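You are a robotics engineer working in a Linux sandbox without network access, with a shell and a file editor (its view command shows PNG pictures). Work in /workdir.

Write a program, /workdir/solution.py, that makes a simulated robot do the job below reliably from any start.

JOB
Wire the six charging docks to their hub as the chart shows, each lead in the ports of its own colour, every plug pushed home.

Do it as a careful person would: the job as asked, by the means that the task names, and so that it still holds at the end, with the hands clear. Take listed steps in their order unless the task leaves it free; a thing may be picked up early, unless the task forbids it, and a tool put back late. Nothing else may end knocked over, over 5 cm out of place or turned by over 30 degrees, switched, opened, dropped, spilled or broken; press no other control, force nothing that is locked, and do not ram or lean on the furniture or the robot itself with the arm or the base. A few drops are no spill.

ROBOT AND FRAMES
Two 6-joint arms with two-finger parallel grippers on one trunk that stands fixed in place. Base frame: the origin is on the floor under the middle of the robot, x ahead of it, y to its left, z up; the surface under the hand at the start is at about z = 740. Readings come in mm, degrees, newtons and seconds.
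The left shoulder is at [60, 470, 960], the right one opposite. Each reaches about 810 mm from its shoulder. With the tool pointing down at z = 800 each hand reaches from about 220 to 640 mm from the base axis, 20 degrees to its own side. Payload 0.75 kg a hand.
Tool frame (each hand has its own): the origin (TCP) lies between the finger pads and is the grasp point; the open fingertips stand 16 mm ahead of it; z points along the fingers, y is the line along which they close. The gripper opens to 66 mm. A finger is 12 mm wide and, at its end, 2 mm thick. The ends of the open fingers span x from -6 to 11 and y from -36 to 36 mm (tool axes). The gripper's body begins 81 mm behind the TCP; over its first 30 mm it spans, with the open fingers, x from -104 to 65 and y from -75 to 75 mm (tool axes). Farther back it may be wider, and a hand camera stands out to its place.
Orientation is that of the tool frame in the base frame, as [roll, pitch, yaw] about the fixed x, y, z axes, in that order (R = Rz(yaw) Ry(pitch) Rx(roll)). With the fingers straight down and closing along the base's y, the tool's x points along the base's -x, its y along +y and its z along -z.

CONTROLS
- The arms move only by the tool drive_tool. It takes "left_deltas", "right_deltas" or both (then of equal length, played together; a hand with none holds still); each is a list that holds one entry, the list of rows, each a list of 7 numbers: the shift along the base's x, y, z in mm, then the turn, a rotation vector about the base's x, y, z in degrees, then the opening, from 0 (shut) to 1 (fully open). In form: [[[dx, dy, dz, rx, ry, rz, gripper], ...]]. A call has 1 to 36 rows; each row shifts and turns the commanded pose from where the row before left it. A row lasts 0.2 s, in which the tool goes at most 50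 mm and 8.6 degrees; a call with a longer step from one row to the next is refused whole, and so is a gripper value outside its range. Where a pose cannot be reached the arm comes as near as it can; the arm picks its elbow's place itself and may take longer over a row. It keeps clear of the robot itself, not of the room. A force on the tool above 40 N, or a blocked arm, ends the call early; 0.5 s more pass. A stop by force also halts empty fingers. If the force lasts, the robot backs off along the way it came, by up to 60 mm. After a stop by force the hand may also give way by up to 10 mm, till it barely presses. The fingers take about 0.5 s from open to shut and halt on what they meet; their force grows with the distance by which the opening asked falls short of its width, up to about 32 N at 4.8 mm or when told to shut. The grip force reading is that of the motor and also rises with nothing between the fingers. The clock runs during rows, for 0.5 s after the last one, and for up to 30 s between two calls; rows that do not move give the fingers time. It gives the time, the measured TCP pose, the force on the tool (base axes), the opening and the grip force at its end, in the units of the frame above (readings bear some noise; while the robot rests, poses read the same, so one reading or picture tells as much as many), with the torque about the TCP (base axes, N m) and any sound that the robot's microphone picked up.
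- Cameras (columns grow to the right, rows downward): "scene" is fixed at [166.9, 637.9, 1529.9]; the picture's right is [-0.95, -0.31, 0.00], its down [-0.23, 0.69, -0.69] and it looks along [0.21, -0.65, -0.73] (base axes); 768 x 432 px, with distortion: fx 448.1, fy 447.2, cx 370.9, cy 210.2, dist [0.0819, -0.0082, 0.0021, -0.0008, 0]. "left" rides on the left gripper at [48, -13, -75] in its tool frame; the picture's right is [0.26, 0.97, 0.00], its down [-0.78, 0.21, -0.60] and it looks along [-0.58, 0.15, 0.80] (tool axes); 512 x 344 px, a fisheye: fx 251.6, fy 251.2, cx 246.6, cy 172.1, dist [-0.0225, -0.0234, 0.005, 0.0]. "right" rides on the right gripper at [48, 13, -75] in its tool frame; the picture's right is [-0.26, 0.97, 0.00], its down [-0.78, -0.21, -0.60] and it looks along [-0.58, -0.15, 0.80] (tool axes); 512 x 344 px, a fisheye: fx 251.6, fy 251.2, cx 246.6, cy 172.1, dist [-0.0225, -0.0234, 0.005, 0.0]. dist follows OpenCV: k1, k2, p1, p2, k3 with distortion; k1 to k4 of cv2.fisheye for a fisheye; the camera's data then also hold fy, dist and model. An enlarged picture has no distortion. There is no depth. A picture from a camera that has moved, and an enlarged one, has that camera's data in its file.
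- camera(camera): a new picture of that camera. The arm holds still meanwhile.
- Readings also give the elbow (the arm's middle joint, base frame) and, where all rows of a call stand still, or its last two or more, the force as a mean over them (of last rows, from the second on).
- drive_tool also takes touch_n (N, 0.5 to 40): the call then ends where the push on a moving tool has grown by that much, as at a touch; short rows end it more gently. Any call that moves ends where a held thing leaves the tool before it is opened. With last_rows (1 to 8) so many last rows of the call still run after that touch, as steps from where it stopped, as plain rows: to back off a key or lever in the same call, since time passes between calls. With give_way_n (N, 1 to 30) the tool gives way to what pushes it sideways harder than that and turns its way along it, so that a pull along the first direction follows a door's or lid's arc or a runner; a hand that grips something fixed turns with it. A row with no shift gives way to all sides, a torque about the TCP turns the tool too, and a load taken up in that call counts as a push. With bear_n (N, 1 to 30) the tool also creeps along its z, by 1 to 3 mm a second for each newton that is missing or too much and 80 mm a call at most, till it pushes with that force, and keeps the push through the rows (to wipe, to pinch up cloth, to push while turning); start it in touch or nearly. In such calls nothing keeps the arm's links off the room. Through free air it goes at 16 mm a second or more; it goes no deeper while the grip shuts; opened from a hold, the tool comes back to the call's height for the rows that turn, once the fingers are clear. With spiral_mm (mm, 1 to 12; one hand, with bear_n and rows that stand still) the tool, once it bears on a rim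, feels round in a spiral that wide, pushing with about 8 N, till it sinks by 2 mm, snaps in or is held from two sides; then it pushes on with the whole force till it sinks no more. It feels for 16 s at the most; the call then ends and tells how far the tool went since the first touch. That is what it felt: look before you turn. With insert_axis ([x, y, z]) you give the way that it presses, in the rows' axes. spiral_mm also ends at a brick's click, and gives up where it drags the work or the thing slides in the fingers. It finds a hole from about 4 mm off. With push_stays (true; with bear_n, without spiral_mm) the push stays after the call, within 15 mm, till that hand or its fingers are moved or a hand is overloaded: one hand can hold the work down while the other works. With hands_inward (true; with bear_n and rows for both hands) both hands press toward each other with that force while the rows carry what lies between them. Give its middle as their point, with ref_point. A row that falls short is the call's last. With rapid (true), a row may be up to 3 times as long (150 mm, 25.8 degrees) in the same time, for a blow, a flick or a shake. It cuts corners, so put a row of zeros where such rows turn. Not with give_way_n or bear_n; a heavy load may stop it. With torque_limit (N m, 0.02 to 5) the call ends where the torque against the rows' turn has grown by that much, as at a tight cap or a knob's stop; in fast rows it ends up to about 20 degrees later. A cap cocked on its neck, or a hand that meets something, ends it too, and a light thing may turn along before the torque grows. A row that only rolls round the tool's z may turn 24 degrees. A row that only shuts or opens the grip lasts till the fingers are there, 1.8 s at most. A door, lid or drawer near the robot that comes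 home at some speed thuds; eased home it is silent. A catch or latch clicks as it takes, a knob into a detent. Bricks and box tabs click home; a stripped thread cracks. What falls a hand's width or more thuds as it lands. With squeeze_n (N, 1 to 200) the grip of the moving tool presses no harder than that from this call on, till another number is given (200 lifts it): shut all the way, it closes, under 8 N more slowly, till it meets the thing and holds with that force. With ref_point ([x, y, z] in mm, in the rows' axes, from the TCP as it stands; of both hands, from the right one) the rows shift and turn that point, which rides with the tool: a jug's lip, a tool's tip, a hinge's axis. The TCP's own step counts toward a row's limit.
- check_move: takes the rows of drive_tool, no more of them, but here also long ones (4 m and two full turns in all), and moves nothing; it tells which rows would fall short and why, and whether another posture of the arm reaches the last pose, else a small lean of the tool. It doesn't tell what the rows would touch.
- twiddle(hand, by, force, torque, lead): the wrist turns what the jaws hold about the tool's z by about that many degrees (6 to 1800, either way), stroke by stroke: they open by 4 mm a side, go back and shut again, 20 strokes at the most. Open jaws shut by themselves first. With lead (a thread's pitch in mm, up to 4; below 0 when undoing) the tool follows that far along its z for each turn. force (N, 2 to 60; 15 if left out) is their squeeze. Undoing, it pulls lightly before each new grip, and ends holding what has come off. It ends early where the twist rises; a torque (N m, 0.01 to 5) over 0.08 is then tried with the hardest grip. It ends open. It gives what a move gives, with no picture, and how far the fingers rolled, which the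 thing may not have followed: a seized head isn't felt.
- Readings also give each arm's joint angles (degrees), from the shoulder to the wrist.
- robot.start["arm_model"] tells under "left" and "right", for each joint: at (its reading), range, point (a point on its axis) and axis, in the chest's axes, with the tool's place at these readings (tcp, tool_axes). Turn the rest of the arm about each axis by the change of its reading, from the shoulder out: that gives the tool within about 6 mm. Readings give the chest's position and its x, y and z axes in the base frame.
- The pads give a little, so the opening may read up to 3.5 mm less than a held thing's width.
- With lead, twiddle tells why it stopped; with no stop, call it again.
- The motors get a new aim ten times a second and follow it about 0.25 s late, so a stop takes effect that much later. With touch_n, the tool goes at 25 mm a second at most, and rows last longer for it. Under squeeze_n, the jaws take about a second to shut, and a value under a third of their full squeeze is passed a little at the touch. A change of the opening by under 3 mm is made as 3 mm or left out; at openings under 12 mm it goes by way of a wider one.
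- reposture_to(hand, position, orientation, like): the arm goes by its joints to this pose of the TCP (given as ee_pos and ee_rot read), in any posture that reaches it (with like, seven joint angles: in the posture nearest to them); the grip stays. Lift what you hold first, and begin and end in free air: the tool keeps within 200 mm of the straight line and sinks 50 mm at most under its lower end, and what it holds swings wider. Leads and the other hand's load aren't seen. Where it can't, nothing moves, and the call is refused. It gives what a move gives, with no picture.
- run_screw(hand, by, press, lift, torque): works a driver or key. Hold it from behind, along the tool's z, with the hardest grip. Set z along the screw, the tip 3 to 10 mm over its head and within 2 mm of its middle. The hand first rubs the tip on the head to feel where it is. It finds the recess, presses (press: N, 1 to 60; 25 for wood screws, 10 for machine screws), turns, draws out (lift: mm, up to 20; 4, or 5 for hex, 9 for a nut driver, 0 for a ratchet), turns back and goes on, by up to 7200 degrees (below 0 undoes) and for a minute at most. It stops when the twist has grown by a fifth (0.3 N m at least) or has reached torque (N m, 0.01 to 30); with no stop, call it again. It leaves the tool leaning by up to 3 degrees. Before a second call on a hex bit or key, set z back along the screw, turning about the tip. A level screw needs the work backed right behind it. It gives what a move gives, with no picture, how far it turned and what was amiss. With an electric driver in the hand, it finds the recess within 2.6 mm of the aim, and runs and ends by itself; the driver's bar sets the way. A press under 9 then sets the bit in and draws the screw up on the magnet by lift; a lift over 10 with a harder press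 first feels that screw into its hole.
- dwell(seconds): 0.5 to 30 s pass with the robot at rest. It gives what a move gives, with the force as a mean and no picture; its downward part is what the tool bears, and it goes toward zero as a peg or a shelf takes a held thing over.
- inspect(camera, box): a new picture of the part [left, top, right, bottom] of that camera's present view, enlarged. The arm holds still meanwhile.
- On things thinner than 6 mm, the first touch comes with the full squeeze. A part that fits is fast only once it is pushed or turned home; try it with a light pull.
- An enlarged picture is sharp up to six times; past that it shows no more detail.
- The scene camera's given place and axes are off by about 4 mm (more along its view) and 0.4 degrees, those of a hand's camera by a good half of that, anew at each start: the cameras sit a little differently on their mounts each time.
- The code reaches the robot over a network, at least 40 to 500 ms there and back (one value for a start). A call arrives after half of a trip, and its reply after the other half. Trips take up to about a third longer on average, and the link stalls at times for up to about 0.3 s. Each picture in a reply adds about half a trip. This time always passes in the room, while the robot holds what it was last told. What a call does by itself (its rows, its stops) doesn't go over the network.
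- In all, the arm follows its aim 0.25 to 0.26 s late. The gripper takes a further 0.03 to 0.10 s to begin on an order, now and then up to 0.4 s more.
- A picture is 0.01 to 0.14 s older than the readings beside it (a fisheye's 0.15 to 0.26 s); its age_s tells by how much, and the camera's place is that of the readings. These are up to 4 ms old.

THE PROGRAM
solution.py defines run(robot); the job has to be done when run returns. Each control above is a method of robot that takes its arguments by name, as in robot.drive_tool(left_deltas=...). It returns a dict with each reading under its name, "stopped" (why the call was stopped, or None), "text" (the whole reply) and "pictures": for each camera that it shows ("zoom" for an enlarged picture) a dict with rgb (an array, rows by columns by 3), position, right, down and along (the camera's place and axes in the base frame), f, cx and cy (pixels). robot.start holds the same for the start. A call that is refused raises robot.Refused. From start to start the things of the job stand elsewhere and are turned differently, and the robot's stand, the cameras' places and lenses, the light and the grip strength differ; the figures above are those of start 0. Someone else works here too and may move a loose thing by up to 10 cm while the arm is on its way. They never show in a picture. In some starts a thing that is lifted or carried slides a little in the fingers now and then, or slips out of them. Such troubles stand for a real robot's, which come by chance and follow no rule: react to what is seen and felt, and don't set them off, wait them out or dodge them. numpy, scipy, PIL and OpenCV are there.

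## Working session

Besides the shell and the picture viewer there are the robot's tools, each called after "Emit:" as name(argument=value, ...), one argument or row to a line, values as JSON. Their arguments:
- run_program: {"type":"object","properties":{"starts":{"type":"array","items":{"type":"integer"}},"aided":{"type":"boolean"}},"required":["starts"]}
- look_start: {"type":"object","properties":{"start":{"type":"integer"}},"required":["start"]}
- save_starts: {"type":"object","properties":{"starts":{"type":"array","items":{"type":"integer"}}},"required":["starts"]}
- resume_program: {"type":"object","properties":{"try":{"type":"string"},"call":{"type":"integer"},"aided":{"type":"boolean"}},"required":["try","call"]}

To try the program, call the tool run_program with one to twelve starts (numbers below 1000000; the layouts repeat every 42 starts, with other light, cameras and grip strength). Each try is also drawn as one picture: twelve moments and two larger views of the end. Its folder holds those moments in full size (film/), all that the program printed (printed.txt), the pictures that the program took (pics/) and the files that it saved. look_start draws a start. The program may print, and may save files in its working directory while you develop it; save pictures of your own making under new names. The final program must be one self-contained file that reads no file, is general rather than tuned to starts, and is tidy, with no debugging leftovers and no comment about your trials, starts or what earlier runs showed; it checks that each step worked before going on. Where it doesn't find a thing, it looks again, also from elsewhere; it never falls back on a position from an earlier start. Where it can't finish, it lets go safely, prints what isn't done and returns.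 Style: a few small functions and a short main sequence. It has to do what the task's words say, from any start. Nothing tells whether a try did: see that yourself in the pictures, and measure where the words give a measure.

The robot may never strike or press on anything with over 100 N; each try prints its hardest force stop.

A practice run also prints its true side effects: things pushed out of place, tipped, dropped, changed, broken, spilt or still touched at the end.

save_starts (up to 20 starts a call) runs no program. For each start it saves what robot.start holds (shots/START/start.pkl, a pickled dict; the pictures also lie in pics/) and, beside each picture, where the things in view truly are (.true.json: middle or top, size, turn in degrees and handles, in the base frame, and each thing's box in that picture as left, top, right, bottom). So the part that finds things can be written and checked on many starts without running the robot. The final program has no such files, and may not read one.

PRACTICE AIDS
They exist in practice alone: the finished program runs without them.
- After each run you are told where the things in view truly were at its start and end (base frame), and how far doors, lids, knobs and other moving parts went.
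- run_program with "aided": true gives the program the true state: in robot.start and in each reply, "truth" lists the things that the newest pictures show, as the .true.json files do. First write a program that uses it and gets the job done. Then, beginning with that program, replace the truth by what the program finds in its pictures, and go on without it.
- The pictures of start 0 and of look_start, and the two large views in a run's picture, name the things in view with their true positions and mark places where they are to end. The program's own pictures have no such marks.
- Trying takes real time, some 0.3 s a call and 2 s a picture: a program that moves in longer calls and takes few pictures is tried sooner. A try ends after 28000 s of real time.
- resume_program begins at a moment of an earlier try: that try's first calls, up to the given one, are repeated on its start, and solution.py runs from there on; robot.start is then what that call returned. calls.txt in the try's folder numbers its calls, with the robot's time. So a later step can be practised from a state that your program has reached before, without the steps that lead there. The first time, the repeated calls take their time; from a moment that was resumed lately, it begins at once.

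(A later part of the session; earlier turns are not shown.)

```bash
cd /workdir && cat parts/10_arm.py parts/20_sight.py
```

```text
from contextlib import suppress
from itertools import islice, product
from typing import NamedTuple

import cv2
import numpy as np
from scipy.optimize import least_squares
from scipy.spatial.transform import Rotation

# ---------------------------------------------------------------- poses


def pose(position=(0, 0, 0), rotation=np.eye(3)):
    T = np.eye(4)
    T[:3, :3], T[:3, 3] = rotation, position
    return T


def turn(degrees):
    return Rotation.from_rotvec(degrees, degrees=True).as_matrix()


def euler(axes, degrees):
    return Rotation.from_euler(axes, degrees, degrees=True).as_matrix()


def turn_of(R):
    return Rotation.from_matrix(R[:3, :3]).as_rotvec(degrees=True)


def carry(T, points):
    return np.asarray(points, float) @ T[:3, :3].T + T[:3, 3]


def shifted(T, shift):
    return pose(T[:3, 3] + shift, T[:3, :3])


def step_between(A, B):
    """Shift and turn, in base axes, that lead from pose A to pose B."""
    return np.r_[B[:3, 3] - A[:3, 3], turn_of(B[:3, :3] @ A[:3, :3].T)]


def stepped(T, step):
    return pose(T[:3, 3] + step[:3], turn(step[3:]) @ T[:3, :3])


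inv, norm = np.linalg.inv, np.linalg.norm

# ---------------------------------------------------------------- arms

JOINTS = [0, 1, 3, 4, 5, 6]
PLAY = np.array([0.08, 1.1, 0.38, 0.01, 0.05, 0.01])    # degrees by which friction makes a joint trail
JITTER = np.array([0.05, 0.07, 0.1, 0.2, 0.12, 0.22])   # degrees by which like moves differ
FLEX = np.array([0.45, 0.15, 0.145, 0.95, 0.26, 1.0])   # degrees by which a joint gives per N m
SPARE = np.array([5, 2, 5, 8, 5, 8])                    # degrees kept from the joints' ends
FLANGE = turn([0, 90, 0])
MAX_OPENING = 66.0


class Setback(Exception):
    """A step didn't work out."""


class Lost(Setback):
    """A thing can't be found or reached."""


class Arm:
    """One arm, driven with allowance for the friction, sag and reading errors of its joints."""

    def __init__(self, robot, side):
        self.robot, self.side, self.reading = robot, side, robot.start
        self.sign = 1 if side == "left" else -1
        model, chest = robot.start["arm_model"][side], np.round(robot.start["chest position"])
        points = np.array([*model["point"], model["tcp"]])[[1, 3, 5, 7]] + chest
        self.shoulder, self.links = points[0], norm(np.diff(points, axis=0), axis=1)
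        self.limits = np.array(model["range"])[JOINTS].T + [SPARE, -SPARE]
        home = pose(points[3], turn(turn_of(np.array(model["tool_axes"]).T)))
        self.senses, self.zero = np.array([-self.sign, 1, 1, -self.sign, 1, -self.sign]), 0
        self.zero = np.array(model["at"])[JOINTS] - self.postures(home)[0]
        self.aim, self.opening = self.read_tool(), MAX_OPENING
        self.sag, self.play = np.zeros(6), PLAY.copy()
        self.doubt = np.array([np.diag([1, (0.2 * p) ** 2]) for p in PLAY])
        self.lens = View(robot.start["pictures"][side])
        self.read_mount = inv(home) @ self.lens.pose
        self.error, self.mount = np.zeros(6), self.read_mount
        self.pad_sides, self.pad_depths, self.heard_snap = [], [], False

    def get(self, name):
        return np.array(self.reading[f"{self.side}_{name}"])

    def read_tool(self):
        return pose(self.get("ee_pos"), euler("xyz", self.get("ee_rot")))

    def joints(self):
        return self.solve(self.read_tool(), self.get("joint angles")[JOINTS]) + self.error

    def tool(self):
        return self.forward(self.joints())

    def forward(self, q):
        a = (q - self.zero) * self.senses
        upper, lower = euler("ZY", [a[0], a[1] - 90]), euler("ZY", [a[0], a[1] + a[2] - 90])
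        flange = lower @ euler("XYX", a[3:])
        return pose(self.shoulder + self.links @ [upper[:, 0], lower[:, 0], flange[:, 0]], flange @ FLANGE)

    def postures(self, T):
        """The joint angles, with the wrist bent either way, that put the tool at T."""
        (x, y, z), (a, b, _) = carry(T, [0, 0, -self.links[2]]) - self.shoulder, self.links
        bend = np.arccos(np.clip((x * x + y * y + z * z - a * a - b * b) / (2 * a * b), -1, 1))
        lift = np.arctan2(np.hypot(x, y), z) - np.arctan2(b * np.sin(bend), a + b * np.cos(bend))
        arm = np.degrees([np.arctan2(y, x), lift, bend])
        wrist = euler("ZY", [arm[0], arm[1] + arm[2] - 90]).T @ T[:3, :3] @ FLANGE.T
        a = np.r_[arm, Rotation.from_matrix(wrist).as_euler("XYX", degrees=True)]
        return (np.array([a, a * [1, 1, 1, 1, -1, 1] + [0, 0, 0, 180, 0, 180]]) * self.senses + self.zero + 180) % 360 - 180

    def solve(self, T, near):
        return near + min((self.postures(T) - near + 180) % 360 - 180, key=norm)

    def command(self, q, way=0):
        """The pose to ask for so that joints that turn this way come to rest at q."""
        return self.forward(q - self.error + self.sag + way * self.play)

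    def strain(self, q, point, force):
        """How far the joints give at q when a point that rides with the tool pushes with this force."""
        local = carry(inv(self.forward(q)), point)
        return FLEX * np.degrees([(carry(self.forward(q + d), local) - point) @ force for d in np.eye(6) / 1000])

    def went_through(self, reading):
        """Take in a reply; after a stop, the commanded pose is wherever the arm has got to."""
        self.reading = reading
        self.heard_snap |= "snap" in reading["text"]
        if reading["stopped"] or "out of reach" in reading["text"]:
            log("STOPPED", self.side, reading["stopped"], notes(reading))  # DBG
            self.aim = self.command(self.joints())
            self.doubt[:, 0, 0] += 1
            return False
        return True

    def send(self, aims):
        """Drive the commanded pose through these poses; False if the robot stopped short."""
        rows = []
        for aim in aims:
            step = step_between(self.aim, aim)
            n = int(max(norm(step[:3]) / 49, norm(step[3:]) / 8.4)) + 1
            rows += [[*(step / n), self.opening / MAX_OPENING]] * n
            self.aim = aim
        return all(self.went_through(self.robot.drive_tool(**{self.side + "_deltas": [rows[i:i + 36]]}))
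                   for i in range(0, len(rows), 36))

    def learn(self, miss, way, travel):
        """Kalman update of each joint's sag and play from how far a move fell short."""
        for j, P in enumerate(self.doubt):
            P += np.diag([(0.02 * travel) ** 2 + 0.02 ** 2, (0.002 * travel * PLAY[j]) ** 2])
            if way[j]:
                h = np.array([1, way[j]])
                gain = P @ h / (h @ P @ h + JITTER[j] ** 2)
                self.sag[j] += gain[0] * miss[j]
                self.play[j] = np.clip(self.play[j] + gain[1] * miss[j], 0.4 * PLAY[j], 1.8 * PLAY[j])
                P -= np.outer(gain, h @ P)

    def move(self, *goals, speed=15.0, free=True):
        """Go in straight lines through the goals (speed in mm a row), in free air unless told otherwise."""
        start = q = self.joints()
        here, aims = self.tool(), []
        for goal in goals:
            step = step_between(here, goal)
            n = int(max(norm(step[:3]) / speed, norm(step[3:]) / 6)) + 1
            for k in range(1, n + 1):
                last, q = q, self.solve(stepped(here, step * k / n), q)
                way = np.sign(q - last) * (abs(q - last) * n > 0.6 * JITTER)
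                aims.append(self.command(q, way))
            here = goal
        if not self.send(aims + aims[-1:] * 3 + [self.command(q, way * [1, 0.2, 0.4, 1, 1, 1])]):
            raise Setback(f"the {self.side} arm stopped short")
        if free:
            self.learn(q - self.joints(), way, abs(q - start).max())

    def swing(self, q):
        """Go by the joints to this posture and come to rest there."""
        start = self.joints()
        way = np.sign(q - start)
        aim, like = self.command(q, way), np.insert(q - self.error, 2, 0)
        angles = Rotation.from_matrix(aim[:3, :3]).as_euler("xyz", degrees=True)
        try:
            reading = self.robot.reposture_to(hand=self.side, position=aim[:3, 3].tolist(),
                                              orientation=angles.tolist(), like=like.tolist())
            self.aim = aim
            went = self.went_through(reading) and self.went_through(self.robot.dwell(seconds=0.6))
        except self.robot.Refused:
            log("REFUSED", start, q)  # DBG
            steps = np.linspace(start, q, int(abs(q - start).max() / 4) + 2)[1:]
            went = self.send([self.command(p, way) for p in steps] + [aim] * 3)
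        if not went or abs(q - self.joints()).max() > 20:
            raise Setback(f"the {self.side} arm stopped short")
        self.learn(q - self.joints(), way * (abs(q - start) > 3), abs(q - start).max())

    def grip(self, opening):
        self.opening = opening
        self.send([self.aim] * 4)

    def look(self, point=None, span=0):
        """A picture from this hand; with a point, enlarged to about span mm round it."""
        if point is None:
            view = View(self.robot.camera(camera=self.side)["pictures"][self.side])
        else:
            point = carry(inv(self.tool() @ self.mount), point)
            size = np.array(self.lens.rgb.shape[1::-1])
            half = np.clip(span / 2 * self.lens.focus[0] / norm(point), 30, size[1] / 2)
            middle = np.clip(self.lens.pixels(point), half, size - half)
            box = [int(c) for c in (*(middle - half), *(middle + half))]
            view = View(self.robot.inspect(camera=self.side, box=box)["pictures"]["zoom"])
        view.joints = self.solve(view.pose @ inv(self.read_mount), self.joints())
        view.pose = self.forward(view.joints + self.error) @ self.mount
        keep(self, view)  # DBG
        return view


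# ---------------------------------------------------------------- sight

COLOURS = {  # in the order of the hub's ports: lowest and highest hue, least saturation, least chroma
    "blue": (200, 245, 0.35, 0.07), "red": (-15, 7, 0.4, 0.1), "yellow": (34, 62, 0.42, 0.18),
    "green": (90, 150, 0.28, 0.07), "orange": (7, 34, 0.35, 0.12), "purple": (255, 305, 0.28, 0.07)}
WOOD_HUE, WOOD_GLOW = 24.5, 0.9
GAMMA = 2.2


class View:
    """A picture with its camera's model; pose leads from the camera's frame to the base's."""

    def __init__(self, picture):
        self.light = cv2.GaussianBlur((picture["rgb"] / np.float32(255)) ** GAMMA, (0, 0), 0.7)
        self.rgb = cv2.GaussianBlur(picture["rgb"].astype(np.float32), (0, 0), 0.7)
        axes = np.c_[picture["right"], picture["down"], picture["along"]]
        self.pose = pose(picture["position"], turn(turn_of(axes)))
        self.focus = np.array([picture["f"], picture.get("fy", picture["f"])])
        self.centre = np.array([picture["cx"], picture["cy"]])
        self.bend = picture["dist"] if picture.get("model") == "fisheye" else None
        self.picture = picture  # DBG
        self.hsv, self.masks = cv2.cvtColor(self.rgb / 255, cv2.COLOR_RGB2HSV), {}

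    def pixels(self, points):
        """Where points, given in the camera's frame, lie in the picture."""
        side, depth = points[..., :2], points[..., 2:]
        if self.bend is None:
            return side / np.maximum(depth, 1) * self.focus + self.centre
        off = norm(side, axis=-1, keepdims=True) + 1e-9
        angle = np.minimum(np.arctan2(off, depth), 1.5)
        return side / off * angle * np.polyval([*self.bend[::-1], 1], angle ** 2) * self.focus + self.centre

    def scale(self, point):
        """Pixels per mm at a point in the camera's frame."""
        return norm(self.pixels(point + np.eye(3)) - self.pixels(point)) / np.sqrt(2)

    def mask(self, colour):
        """How surely, from 0 to 1, each pixel has this colour; warm colours are judged against the wood."""
        if colour not in self.masks:
            hue, sat, val = cv2.split(self.hsv)
            hue, (low, high, pale, dull) = (hue + 30) % 360 - 30, COLOURS[colour]
            wood = (abs(hue - 26) < 10) & (abs(sat - 0.55) < 0.28) & (abs(val - 0.5) < 0.3)
            warmth = ramp(hue, 0, 25) * (hue < 75)
            hue = hue - 12 * val ** 3 * warmth
            hue -= (np.median(np.r_[hue[wood], [WOOD_HUE] * 2000]) - WOOD_HUE) * warmth
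            sure = ramp(np.minimum(hue - low, high - hue), -2, 2) * ramp(sat / pale, 0.8, 1.2) * ramp(sat * val / dull, 0.7, 1.3)
            if colour == "orange":
                glow = sat + 0.5 * val + 0.012 * np.maximum(WOOD_HUE - hue, 0)
                sure *= ramp(glow - np.median(np.r_[glow[wood], [WOOD_GLOW] * 2000]), 0.16, 0.26)
            self.masks[colour] = sure.astype(np.float32)
        return self.masks[colour]


def ramp(x, low, high):
    return np.clip((x - low) / (high - low), 0, 1)


def sample(image, pixels):
    return cv2.remap(image, pixels.astype(np.float32), None, cv2.INTER_LINEAR)


def outline(view, T, points, spacing=1.0):
    """Points along the outline of a convex shape at T in the camera's frame, with outward normals."""
    pixels = view.pixels(carry(T, points))
    hull = cv2.convexHull(pixels.astype(np.float32), returnPoints=False)[:, 0]
    hull = np.r_[hull, hull[0]]
    along = np.r_[0, np.cumsum(norm(np.diff(points[hull], axis=0), axis=1))]
    at = np.arange(spacing / 2, along[-1], spacing)
    edge = np.diff(pixels[hull], axis=0)[np.searchsorted(along, at) - 1]
    normals = edge[:, ::-1] * [1, -1] / (norm(edge, axis=1, keepdims=True) + 1e-9)
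    return np.transpose([np.interp(at, along, c) for c in points[hull].T]), normals


def covered(view, points, pixels, margin):
    """Which pixels lie behind the convex body with these points in the camera's frame."""
    hull = cv2.convexHull(view.pixels(points).astype(np.float32))
    return np.array([cv2.pointPolygonTest(hull, p, True) > -margin for p in pixels.tolist()])


def edges(view, colour, pixels, normals, reach):
    """How far along each normal the colour ends (nan where it doesn't)."""
    steps = np.arange(-reach - 6, reach + 7)
    line = pixels[:, None] + steps[:, None] * normals[:, None]
    rgb, inside = sample(view.light, line), sample(view.mask(colour), line)
    slope = norm(rgb[:, 2:] - rgb[:, :-2], axis=2)
    drop = (inside[:, :-10] + inside[:, 2:-8] - inside[:, 8:-2] - inside[:, 10:]) / 2
    score = slope[:, 4:-4] * np.clip(drop, 0, 1) ** 2 * np.exp(-0.5 * (steps[5:-5] / reach) ** 2)
    row, best = np.arange(len(line))[:, None], score.argmax(axis=1)[:, None]
    near = best + 4 + np.arange(-3, 4)
    weight = np.maximum(slope[row, near] - 0.5 * slope[row, near].max(axis=1, keepdims=True), 0) + 1e-9
    found = (weight * steps[near + 1]).sum(axis=1) / weight.sum(axis=1)
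    framed = ((line > 0) & (line < np.array(view.rgb.shape[1::-1]) - 1))[row, near].all(axis=(1, 2))
    return np.where((drop[row, best][:, 0] > 0.4) & framed, found, np.nan)


def grid(step, *spans):
    """All shifts within plus and minus the spans along x, y and z."""
    return np.stack(np.meshgrid(*[np.arange(-(s // step), s // step + 1) * step for s in spans]), -1).reshape(-1, 3)


def search(view, shapes, T, shifts, margin):
    """Shift shapes from T (camera's frame) to where their colours lie most inside and least outside them."""
    scores, shifts = 0, shifts @ T[:3, :3].T
    for colour, points, sign in shapes:
        rim, normals = outline(view, T, points, 2.5 * margin)
        pixels = view.pixels(carry(T, rim) + shifts[:, None])
        out = sign * normals * margin * view.scale(T[:3, 3])
        mask = view.mask(colour)
        scores = scores + (sample(mask, pixels - out) - sample(mask, pixels + out)).mean(axis=1) / len(shapes)
    return scores.max(), shifted(T, shifts[scores.argmax()])


def nudged(T, x):
    return T @ pose(x[:3], turn(x[3:]))


def fit(view, shapes, guess, doubt, reaches=(2, 1, 0.5, 0.5), seen=None, start=None):
    """Lay coloured shapes onto their edges in a picture; gives their pose and how much of each outline matches.

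    A shape is (colour, points, 1 for a blot or -1 for a hole). The guess is a pose in the camera's frame,
    doubt its spread in mm and degrees along the shapes' axes. Outlines count only where seen allows.
    """
    x, doubt = step_between(np.eye(4), np.eye(4) if start is None else inv(guess) @ start), np.array(doubt, float)
    for reach in reaches:
        T = nudged(guess, x)
        scale = view.scale(T[:3, 3])
        parts = [(outline(view, T, points), colour, sign) for colour, points, sign in shapes]
        points = np.concatenate([p for (p, _), _, _ in parts])
        normals = np.concatenate([n * sign for (_, n), _, sign in parts])
        owner = np.concatenate([[i] * len(p) for i, ((p, _), _, _) in enumerate(parts)])
        pixels = view.pixels(carry(T, points))
        found = np.concatenate([edges(view, colour, pixels[owner == i], normals[owner == i], int(reach * scale) + 2)
                                for i, (_, colour, _) in enumerate(parts)])
        shown = np.ones(len(points), bool) if seen is None else seen(view, T, points, owner)
        use = np.isfinite(found) & shown

        def misses(x):
            return ((view.pixels(carry(nudged(guess, x), points[use])) - pixels[use]) * normals[use]).sum(1) - found[use]

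        spread = max(0.25 * reach * scale, 0.5)
        for _ in range(4):
            miss = misses(x)
            J = np.transpose([(misses(x + d) - miss) / 0.01 for d in np.eye(6) * 0.01])
            weight = 1 / (1 + (miss / spread) ** 2) ** 2 / (2 * spread) ** 2
            x -= np.linalg.solve(J.T * weight @ J + np.diag(doubt ** -2), J.T * weight @ miss + x / doubt ** 2)
    hit = np.zeros(len(points))
    hit[use] = abs(misses(x)) < max(0.35 * scale, 1.0)
    if DEBUG is not None: DEBUG.append((view, view.pixels(carry(nudged(guess, x), points)), hit, shown, normals, pixels + normals * found[:, None]))  # DBG
    return nudged(guess, x), np.bincount(owner, hit) / np.maximum(np.bincount(owner, shown), 1)
DEBUG = None  # DBG
```

```bash
cd /workdir && cat parts/30_shapes.py parts/35_plan.py
```

```text
# ---------------------------------------------------------------- the things (mm)
# Frames have x into the port and z up; a port's origin is on its face, a plug's in the middle of its body.

TABLE, PORT_HEIGHT, PITCH = 740.0, 30.0, 36.0
NOSE, PLUG_HEIGHT = 15.0, 12.0
CORD_LENGTH, CORD_STEP = 360.0, 4.0
SEAT = pose([-NOSE, 0, 0])
PLUG_WIDTH = {"flat": 17.0, "round": 13.0}
ROUNDING = {"flat": 2.0, "round": 4.0}


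def plate(width, height, radius, centre=(0, 0, 0)):
    """Rim of a rounded rectangle across x."""
    a = np.radians(np.arange(3.75, 360, 7.5))
    ring = np.c_[0 * a, np.cos(a), np.sin(a)]
    return centre + ring * radius + np.sign(ring) * [0, width / 2 - radius, height / 2 - radius]


def plug_shapes(colour, kind):
    width, r = PLUG_WIDTH[kind], ROUNDING[kind]
    body = [plate(width - 2 * (r - s), PLUG_HEIGHT - 2 * (r - s), s, (x, 0, 0))
            for a in np.radians(np.linspace(0, 89, 7)) for s, d in [(r * np.cos(a), r - r * np.sin(a))]
            for x in (NOSE - d, d - NOSE)]
    sleeve = [plate(8.4, 8.4, 4.2, (-NOSE, 0, 0)), plate(5.6, 5.6, 2.8, (-NOSE - 10, 0, 0))]
    return [(colour, np.concatenate(body), 1), (colour, np.concatenate(sleeve), 1)]


def port_shapes(colour, kind, y=0.0):
    """The patch round a port, the mark on top of its housing, and the port's own rim."""
    if kind == "flat":
        patch, mark, hole = plate(28.2, 30.2, 2), plate(28.3, 25.2, 2)[:, ::-1] + [17.9, 0, 26.4], plate(13.7, 6, 0.1)
    else:
        patch, mark, hole = plate(24, 24, 12), plate(56, 12.1, 2)[:, ::-1] + [10.7, 0, 16.15], plate(7.2, 7.2, 3.6)
    return [(colour, patch + [0, y, 0], 1), (colour, mark + [0, y, 0], 1), (colour, hole + [0, y, 0], -1)]


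HUB_Y = {colour: (2.5 - i) * PITCH for i, colour in enumerate(COLOURS)}
HUB = [shape for colour, y in HUB_Y.items() for shape in port_shapes(colour, "flat", y)[:2]]


# ---------------------------------------------------------------- getting about

STAND_EDGE, STAND_TOP = 176.0, 910.0
STATION = [(0.0, 26.0), (62.0, 175.0)]  # front and top of the housings and of the devices, in the hub's frame
STATION_END = 385.0


def hand(position, yaw=0.0, tilt=0.0):
    """Tool pose with the fingers down, tilted to point ahead, and the camera behind them."""
    return pose(position, euler("ZY", [yaw, -tilt]) @ np.diag([-1.0, 1, -1]))


def finger(opening, side):
    """Corners of one finger in the tool's frame, from its tip up."""
    levels = ((16, -6, 6, 2), (-35, -25, 14, 22), (-60, -35, 24, 29))
    return np.array([[(x, side * (opening / 2 + y), z) for x in ends for y in (0, thick)] for z, *ends, thick in levels])


def hand_points(opening):
    """Points on the outside of the gripper, in the tool's frame."""
    body = np.array([(-35, 76, -80), (15, 76, -80), (-35, 76, -110), (-116, 30, -118), (-97, 30, -92),
                     (62, 22, -85), (52, 22, -72), (35, 35, -150), (-35, 35, -150), (35, 35, -200)])
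    fingers = [np.linspace(*finger(opening, side)[:2], 6).reshape(-1, 3) for side in (1, -1)]
    return np.r_[body, body * [1, -1, 1], *fingers, finger(opening, 1)[2], finger(opening, -1)[2]]


class Bench:
    """The two arms and what is known of the workplace."""

    def __init__(self, robot):
        self.arms = [Arm(robot, side) for side in ("left", "right")]
        self.hub = pose([420, -60, TABLE + PORT_HEIGHT])
        self.ports, self.last_seen = {}, {}    # by (colour, kind) of plug
        self.tries, self.pushed = [], []       # where plugs were reached for; which were pushed at their ports
        self.latched, self.home = set(), {}    # which were heard to snap in; the gaps of those seen home
        self.on_edge = set()                   # flat plugs that the fingers found standing on an edge
        self.at_work, self.overview = None, None

    def clear(self, arm, q, opening, margin=3.0, plugs=()):
        """Whether the gripper is clear of the station, the table, the robot's stand and these seated plugs."""
        local = hand_points(opening)
        points, body = carry(arm.forward(q), local), local[:, 2] < -50
        x, y, z = carry(inv(self.hub), points).T
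        station = any(((abs(y) < STATION_END + margin) & (x > front - margin) & (z < top + margin)).any()
                      for front, top in STATION)
        for key in plugs:
            station |= (abs(carry(inv(self.ports[key]), points) + [22, 0, 10]) < [26, 14, 20]).all(axis=1).any()
        x, _, z = np.minimum(carry(arm.command(q), local), points + 6).T
        stand = ((x < STAND_EDGE + 14 * body) & (z < STAND_TOP)).any()
        return not station and not stand and points[body, 2].min() > TABLE + 14

    def posture(self, arm, poses, opening, wrist=10.0, plugs=()):
        """Joint angles at the first pose from which the arm can go straight on to the others, or None."""
        for first in sorted(arm.postures(poses[0]), key=lambda q: abs(q[3]) + 40 * (q[4] < 0)):
            qs = [arm.solve(T, first) for T in poses]
            if all((q > arm.limits[0]).all() and (q < arm.limits[1]).all() and 16 < q[2] - arm.zero[2] < 166
                   and wrist <= q[4] * np.sign(first[4]) < 110 and abs(q - first).max() < 50
                   and self.clear(arm, q, opening, plugs=plugs) for q in qs):
                return first
        return None

    def swing(self, arm, q):
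        """Swing to a posture, by way of a higher one if the direct way isn't clear."""
        start = arm.joints()
        middle, width = (start + q) / 2, max(arm.opening, 20)
        lowest = min(arm.tool()[2, 3], arm.forward(q)[2, 3], TABLE + 70) - 5
        for lift in (0, 40, 80, 130, 200):
            via = arm.solve(shifted(arm.forward(middle), [np.clip(330 - arm.forward(middle)[0, 3], -lift / 3, lift / 3), 0, lift]), middle)
            way = np.r_[np.linspace(start, via, 10)[2:], np.linspace(via, q, 10)[1:-2]]
            if all(self.clear(arm, p, width, 10) and arm.forward(p)[2, 3] > lowest for p in way):
                break
        log("swing", arm.side, lift, q)  # DBG
        if lift:
            arm.swing(via)
        arm.swing(q)

    def travel(self, arm, q):
        """Take this arm to a posture, with the other one out of its way."""
        if self.at_work not in (None, arm):
            self.park(self.at_work)
        self.at_work = arm
        self.swing(arm, q)

    def park(self, arm):
        self.swing(arm, self.posture(arm, [hand([320, 480 * arm.sign, 1020], 0, -10)], MAX_OPENING))
        self.at_work = None

    def visit(self, poses, arms=None):
        """Take an open hand to the first of the poses that an arm can reach; gives that arm, or None."""
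        for T in poses:
            for arm in arms or sorted(self.arms, key=lambda arm: -arm.sign * T[1, 3] - 60 * (arm is self.at_work)):
                q = self.posture(arm, [T], MAX_OPENING, 0)
                if q is not None:
                    self.travel(arm, q)
                    if arm.opening < MAX_OPENING:
                        arm.grip(MAX_OPENING)
                    return arm
        return None
```

```bash
cd /workdir && cat parts/40_find.py
```

```text
# ---------------------------------------------------------------- finding things


def find_hub(bench, arm):
    """A picture from high up that shows the hub, and the hub's pose in the camera's frame."""
    for y, tilt in ((80, 35), (200, 30), (0, 35), (80, 20)):
        if bench.visit([hand([310, y * arm.sign, 1000], 0, tilt)], [arm]):
            view = arm.look()
            starts = [inv(view.pose) @ pose([520, 0, TABLE + PORT_HEIGHT + z], turn([0, 0, yaw]))
                      for yaw in range(-12, 13, 4) for z in (-15, 15)]
            _, T = max((search(view, HUB, T, grid(7, 160, 300, 0), 4) for T in starts), key=lambda r: r[0])
            T, match = fit(view, HUB, T, [20, 20, 20, 5, 5, 5], (6, 4, 3, 2, 1, 1))
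            if match.mean() > 0.45:
                return view, T
    raise Lost("the hub was not found")


def adjust(sights, hub):
    """Find the arms' joint errors, their cameras' mounts and the hub's pose that explain all sights of the hub."""
    arms = list(sights)

    def unpack(x):
        return pose([*x[:2], TABLE + PORT_HEIGHT], turn([0, 0, x[2]])), zip(arms, x[3:].reshape(-1, 2, 6))

    def misses(x):
        (hub, parts), out = unpack(x), []
        for arm, (error, mount) in parts:
            out += [error / [1, 1, 1, 4, 4, 4], mount / [1.5, 1.5, 1.5, 0.3, 0.3, 0.3]]
            for q, T in sights[arm]:
                seen = arm.forward(q + error) @ nudged(arm.read_mount, mount) @ T
                out.append(step_between(hub, seen) / [1, 1, 1, 0.4, 0.4, 0.4])
        return np.concatenate(out)

    found = least_squares(misses, np.r_[hub[:2, 3], np.zeros(1 + 12 * len(arms))], loss="soft_l1", f_scale=2, max_nfev=30)
    hub, parts = unpack(found.x)
    for arm, (error, mount) in parts:
        arm.error, arm.mount = error, nudged(arm.read_mount, mount)
    log("adjust", found.x, np.sqrt(np.mean(found.fun ** 2)))  # DBG
    return hub


def calibrate(bench):
    """Look at the hub with both hands from several sides, to place it and to correct the arms' readings."""
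    sights = {}
    for arm in bench.arms:
        view, T = find_hub(bench, arm)
        sights[arm] = [(view.joints, T)]
        bench.hub = adjust(sights, view.pose @ T)
        for x, y, z, yaw, tilt in ((-130, 0, 130, 0, 40), (-110, 70, 70, -25, 25), (-110, -50, 70, 25, 25),
                                   (-100, 0, 65, 0, 25), (-60, 0, 150, 0, 10)):
            spot = bench.hub @ hand([x, y * arm.sign, z], yaw * arm.sign, tilt)
            if bench.visit([shifted(spot, [-k, k * arm.sign, 0]) for k in range(0, 150, 15)], [arm]):
                view = arm.look(bench.hub[:3, 3], 230)
                _, T = search(view, HUB, inv(view.pose) @ bench.hub, grid(3, 15, 15, 9), 3)
                T, match = fit(view, HUB, T, [10, 10, 10, 3, 3, 3], (4, 2, 1, 0.5, 0.5))
                if match.mean() > 0.3:
                    sights[arm].append((view.joints, T))
                    bench.hub = adjust(sights, bench.hub)
    bench.ports.update({(colour, "flat"): bench.hub @ pose([0, y, 0]) for colour, y in HUB_Y.items()})


def find_docks(bench):
    """Find each dock's port by its coloured marks, on either side of the hub."""
    for y in (-250, 250, -190, 190, -330, 330):
        missing = [colour for colour in COLOURS if (colour, "round") not in bench.ports]
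        arm = missing and bench.visit([bench.hub @ hand([-120, y, 150], 0, 35)])
        if not arm:
            continue
        wide = arm.look()
        for colour in missing:
            shapes, row = port_shapes(colour, "round"), bench.hub @ pose([0, 290 * np.sign(y), 0])
            score, T = search(wide, shapes[:2], inv(wide.pose) @ row, grid(3, 30, 160, 6), 2.5)
            if score > 0.5:
                view = arm.look(carry(wide.pose, T[:3, 3]), 100)
                _, T = search(view, shapes[:2], inv(view.pose) @ wide.pose @ T, grid(2, 10, 12, 4), 2)
                T, match = fit(view, shapes, T, [5, 5, 5, 1, 1, 2], (3, 2, 1, 0.5, 0.5))
                log("dock", colour, round(score, 2), step_between(bench.hub, view.pose @ T)[:3], match)  # DBG
                if match[0] > 0.6:
                    bench.ports[colour, "round"] = pose((view.pose @ T)[:3, 3], bench.hub[:3, :3])


def on_table(view, mask, x, y):
    """The values of a picture's mask at these places on the table."""
    places = np.dstack([x, y, np.full_like(x, TABLE + PLUG_HEIGHT / 2)])
    return sample(mask, view.pixels(carry(inv(view.pose), places)))


def other_leads(view, colour):
    return sum(view.mask(other) for other in COLOURS if other != colour)


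def clutter(view, mask, plug, xs, ys):
    """How much of an area, given in a plug's frame, a mask takes up."""
    x, y, _ = carry(plug, np.dstack(np.meshgrid(xs, ys, [0]))).T
    return on_table(view, mask, x, y).mean()


def overlaid(view, key, plug):
    """Whether another lead lies on top of a plug."""
    top = grid(0.5, 11, PLUG_WIDTH[key[1]] / 2 - 2, 0) + [-1, 0, 4]
    return sample(other_leads(view, key[0]), view.pixels(carry(inv(view.pose) @ plug, top))[None]).mean() > 0.07


def trace_cord(view, colour, plug):
    """Level frames, CORD_STEP apart, along the cord behind a plug as far as it shows."""
    mask, places = view.mask(colour) + 0.25 * other_leads(view, colour), [plug @ pose([-NOSE - 8, 0, 0])]
    while len(places) < 40:
        ways = [(places[-1] @ pose(rotation=turn([0, 0, bend])), 1 - abs(bend) / 300) for bend in range(-72, 73, 6)]
        scores = [weight * clutter(view, mask, way, np.arange(-12, -1), [-1, 0, 1]) for way, weight in ways]
        if max(scores) < 0.12:
            break
        places.append(ways[np.argmax(scores)][0] @ pose([-CORD_STEP, 0, 0]))
    return places


def at_height(view, point, z):
    """The point at height z on the line of sight through this one."""
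    eye = view.pose[:3, 3]
    return eye + (point - eye) * (z - eye[2]) / (point[2] - eye[2])


def blots(bench, colour):
    """Places on the free table where the overview shows this colour thicker than a cord."""
    view, (x, y) = bench.overview, np.meshgrid(np.arange(150, 780, 1.5), np.arange(-850, 850, 1.5))
    own, others = [(on_table(view, mask, x, y) > 0.5).astype(np.uint8)
                   for mask in (view.mask(colour), other_leads(view, colour))]
    own |= others & cv2.morphologyEx(own, cv2.MORPH_CLOSE, np.ones((5, 5)))
    count, _, stats, middles = cv2.connectedComponentsWithStats(
        (cv2.distanceTransform(own, cv2.DIST_L2, 5) > 3).astype(np.uint8))
    places = [np.r_[middles[i] * 1.5 + [150, -850], TABLE + PLUG_HEIGHT / 2]
              for i in range(1, count) if 3 < stats[i, cv2.CC_STAT_AREA] < 600]
    return [p for p in places for x, y, _ in [carry(inv(bench.hub), p)] if x < (-5 if abs(y) < STATION_END else 150)]


def free_outline(view, T, points, owner):
    """The parts of a plug's outline where body, sleeve and cord don't run into each other."""
    pixels, margin = view.pixels(carry(T, points)), 0.3 * view.scale(T[:3, 3])
    body = np.r_[points[owner == 0], plate(8, 8, 4, (-NOSE, 0, 0))]
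    tail = np.r_[points[owner == 1], plate(4, 4, 2, (-NOSE - 13, 0, 0))]
    end = (points[:, 0] < -NOSE - 9.9) & (abs(points[:, 1]) < 1.8)
    return ~np.where(owner == 0, covered(view, carry(T, tail), pixels, margin),
                     covered(view, carry(T, body), pixels, margin) | end)


def likeness(view, shapes, T):
    """How well a plug's colour ends at its outline, where no other lead lies over it."""
    colour = shapes[0][0]
    (body, body_out), (sleeve, sleeve_out) = [outline(view, T, points) for _, points, _ in shapes]
    points, owner = np.r_[body, sleeve], np.repeat([0, 1], [len(body), len(sleeve)])
    pixels = view.pixels(carry(T, points))[None]
    out = np.r_[body_out, sleeve_out] * max(0.9 * view.scale(T[:3, 3]), 2)
    ends = (sample(view.mask(colour), pixels - out) - sample(view.mask(colour), pixels + out))[0]
    free = free_outline(view, T, points, owner) * (1 + owner)
    bare = free * (sample(other_leads(view, colour), pixels - out)[0] < 0.3)
    return (ends * bare).sum() / max(bare.sum(), 0.7 * free.sum())


def refit_lying(view, colour, kind, plug, reach):
    """Match and pose of a plug that lies within reach mm of this pose."""
    shapes = plug_shapes(colour, kind)
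    _, T = search(view, shapes, inv(view.pose) @ plug, grid(2, reach, reach, 0) @ plug[:3, :3], 1.5)
    T, _ = fit(view, shapes, T, [3, 3, 3, 12, 5, 5], (3, 2, 1, 1, 0.5), free_outline)
    return likeness(view, shapes, T), view.pose @ T


def fit_lying(view, colour, kinds, middle, leeway):
    """Match, kind and pose of a plug that lies on the table about here.

    A flat plug that stands on its edge looks much like a round one, and is favoured by the leeway.
    """
    results = []
    for kind, roll, bonus in (("round", 0, 0), ("flat", 0, 0), ("flat", 90, leeway), ("flat", 30, -0.1), ("flat", -30, -0.1)):
        if kind in kinds and not (abs(roll) == 30 and max(r[0] for r in results) > 0.85):
            shapes, shifts = plug_shapes(colour, kind), grid(2, 12, 12, 0) @ turn([roll, 0, 0])
            starts = [pose(middle + [0, 0, 2.5 * bool(roll)], euler("ZX", [yaw, roll])) for yaw in range(0, 360, 12)]
            _, T = max((search(view, shapes, inv(view.pose) @ T, shifts, 1.5) for T in starts), key=lambda r: r[0])
            for half_turn in (np.eye(4), pose(rotation=euler("XZX", [-roll, 180, roll]))):
                match, plug = refit_lying(view, colour, kind, view.pose @ T @ half_turn, 8)
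                results.append((match + bonus, kind, plug))
    best = max(results, key=lambda r: r[0])
    log("lying", colour, best[1], np.array([m for m, k, _ in results]), best[2][:3, 3], rpy(best[2]))  # DBG
    return best


def look_down(bench, spot, height=270.0):
    """Take an overview of the table from as nearly above this spot as a hand can get."""
    shifts = sorted(((back, aside) for back in (-30, 20, 80, 150, 220, 300) for aside in range(-180, 181, 60)),
                    key=lambda s: np.hypot(s[0] - 20, s[1]))
    eyes = [hand([spot[0] - back, spot[1] + aside, TABLE + height], 0, np.degrees(np.arctan2(back, height)) - 18)
            for back, aside in shifts]
    bench.visit([eye @ pose([-48, 0, 75]) for eye in eyes])
    TAG[0] = "wide"  # DBG
    bench.overview = bench.at_work.look()


def examine(bench, colour, kinds, middle, leeway):
    """Look closely, from above, at a blot; gives the match, kind and pose of the plug there, and the picture."""
    if norm(middle[:2] - bench.overview.pose[:2, 3] - [20, 0]) > 90:
        look_down(bench, middle)
        middle = min(blots(bench, colour) + [middle], key=lambda m: norm(m - middle) or 40)
    TAG[0] = "blot"  # DBG
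    view = bench.at_work.look(middle, 90)
    return *fit_lying(view, colour, kinds, middle, leeway), view


def mate_of(key):
    return key[0], "round" if key[1] == "flat" else "flat"


def find_plug(bench, key):
    """Pose of a loose plug and a close picture of it; the table is searched from where it was last seen outward."""
    (colour, kind), port, mate = key, bench.ports[key], mate_of(key)
    guess = bench.last_seen.get(key, carry(port, [-140, 0.3 * (port[1, 3] - bench.hub[1, 3]), 0]))
    taken = carry(bench.ports[mate], [-NOSE, 0, 0]) if mate in bench.pushed else np.zeros(3)
    spots = [(x, y) for y in range(-640, 641, 160) for x in (270, 470)]
    kinds, tried, doubtful = [kind] if mate in bench.home else PLUG_WIDTH, [], []
    for spot in [guess, *sorted(spots, key=lambda s: norm(guess[:2] - s))]:
        look_down(bench, spot)
        found = [m for m in blots(bench, colour) if norm(at_height(bench.overview, m, taken[2]) - taken) > 24]
        for middle in sorted(found, key=lambda m: norm(m - guess)):
            looks = sum(norm(middle - m) < 25 for m in tried)
            if looks < 3:
                tried.append(middle)
                match, seen, plug, view = examine(bench, colour, kinds, middle, 0.035 * looks - 0.02)
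                if match > 0.45 and abs(plug[2, 3] - TABLE - 8) < 10:
                    bench.last_seen[colour, seen] = plug[:3, 3]
                    if seen == kind:
                        if match > 0.68 or any(norm(plug[:3, 3] - p[:3, 3]) < 5 and plug[:3, 0] @ p[:3, 0] > 0.97
                                               for p in doubtful):
                            return plug, view
                        doubtful.append(plug)
    raise Lost("it was not found")
```

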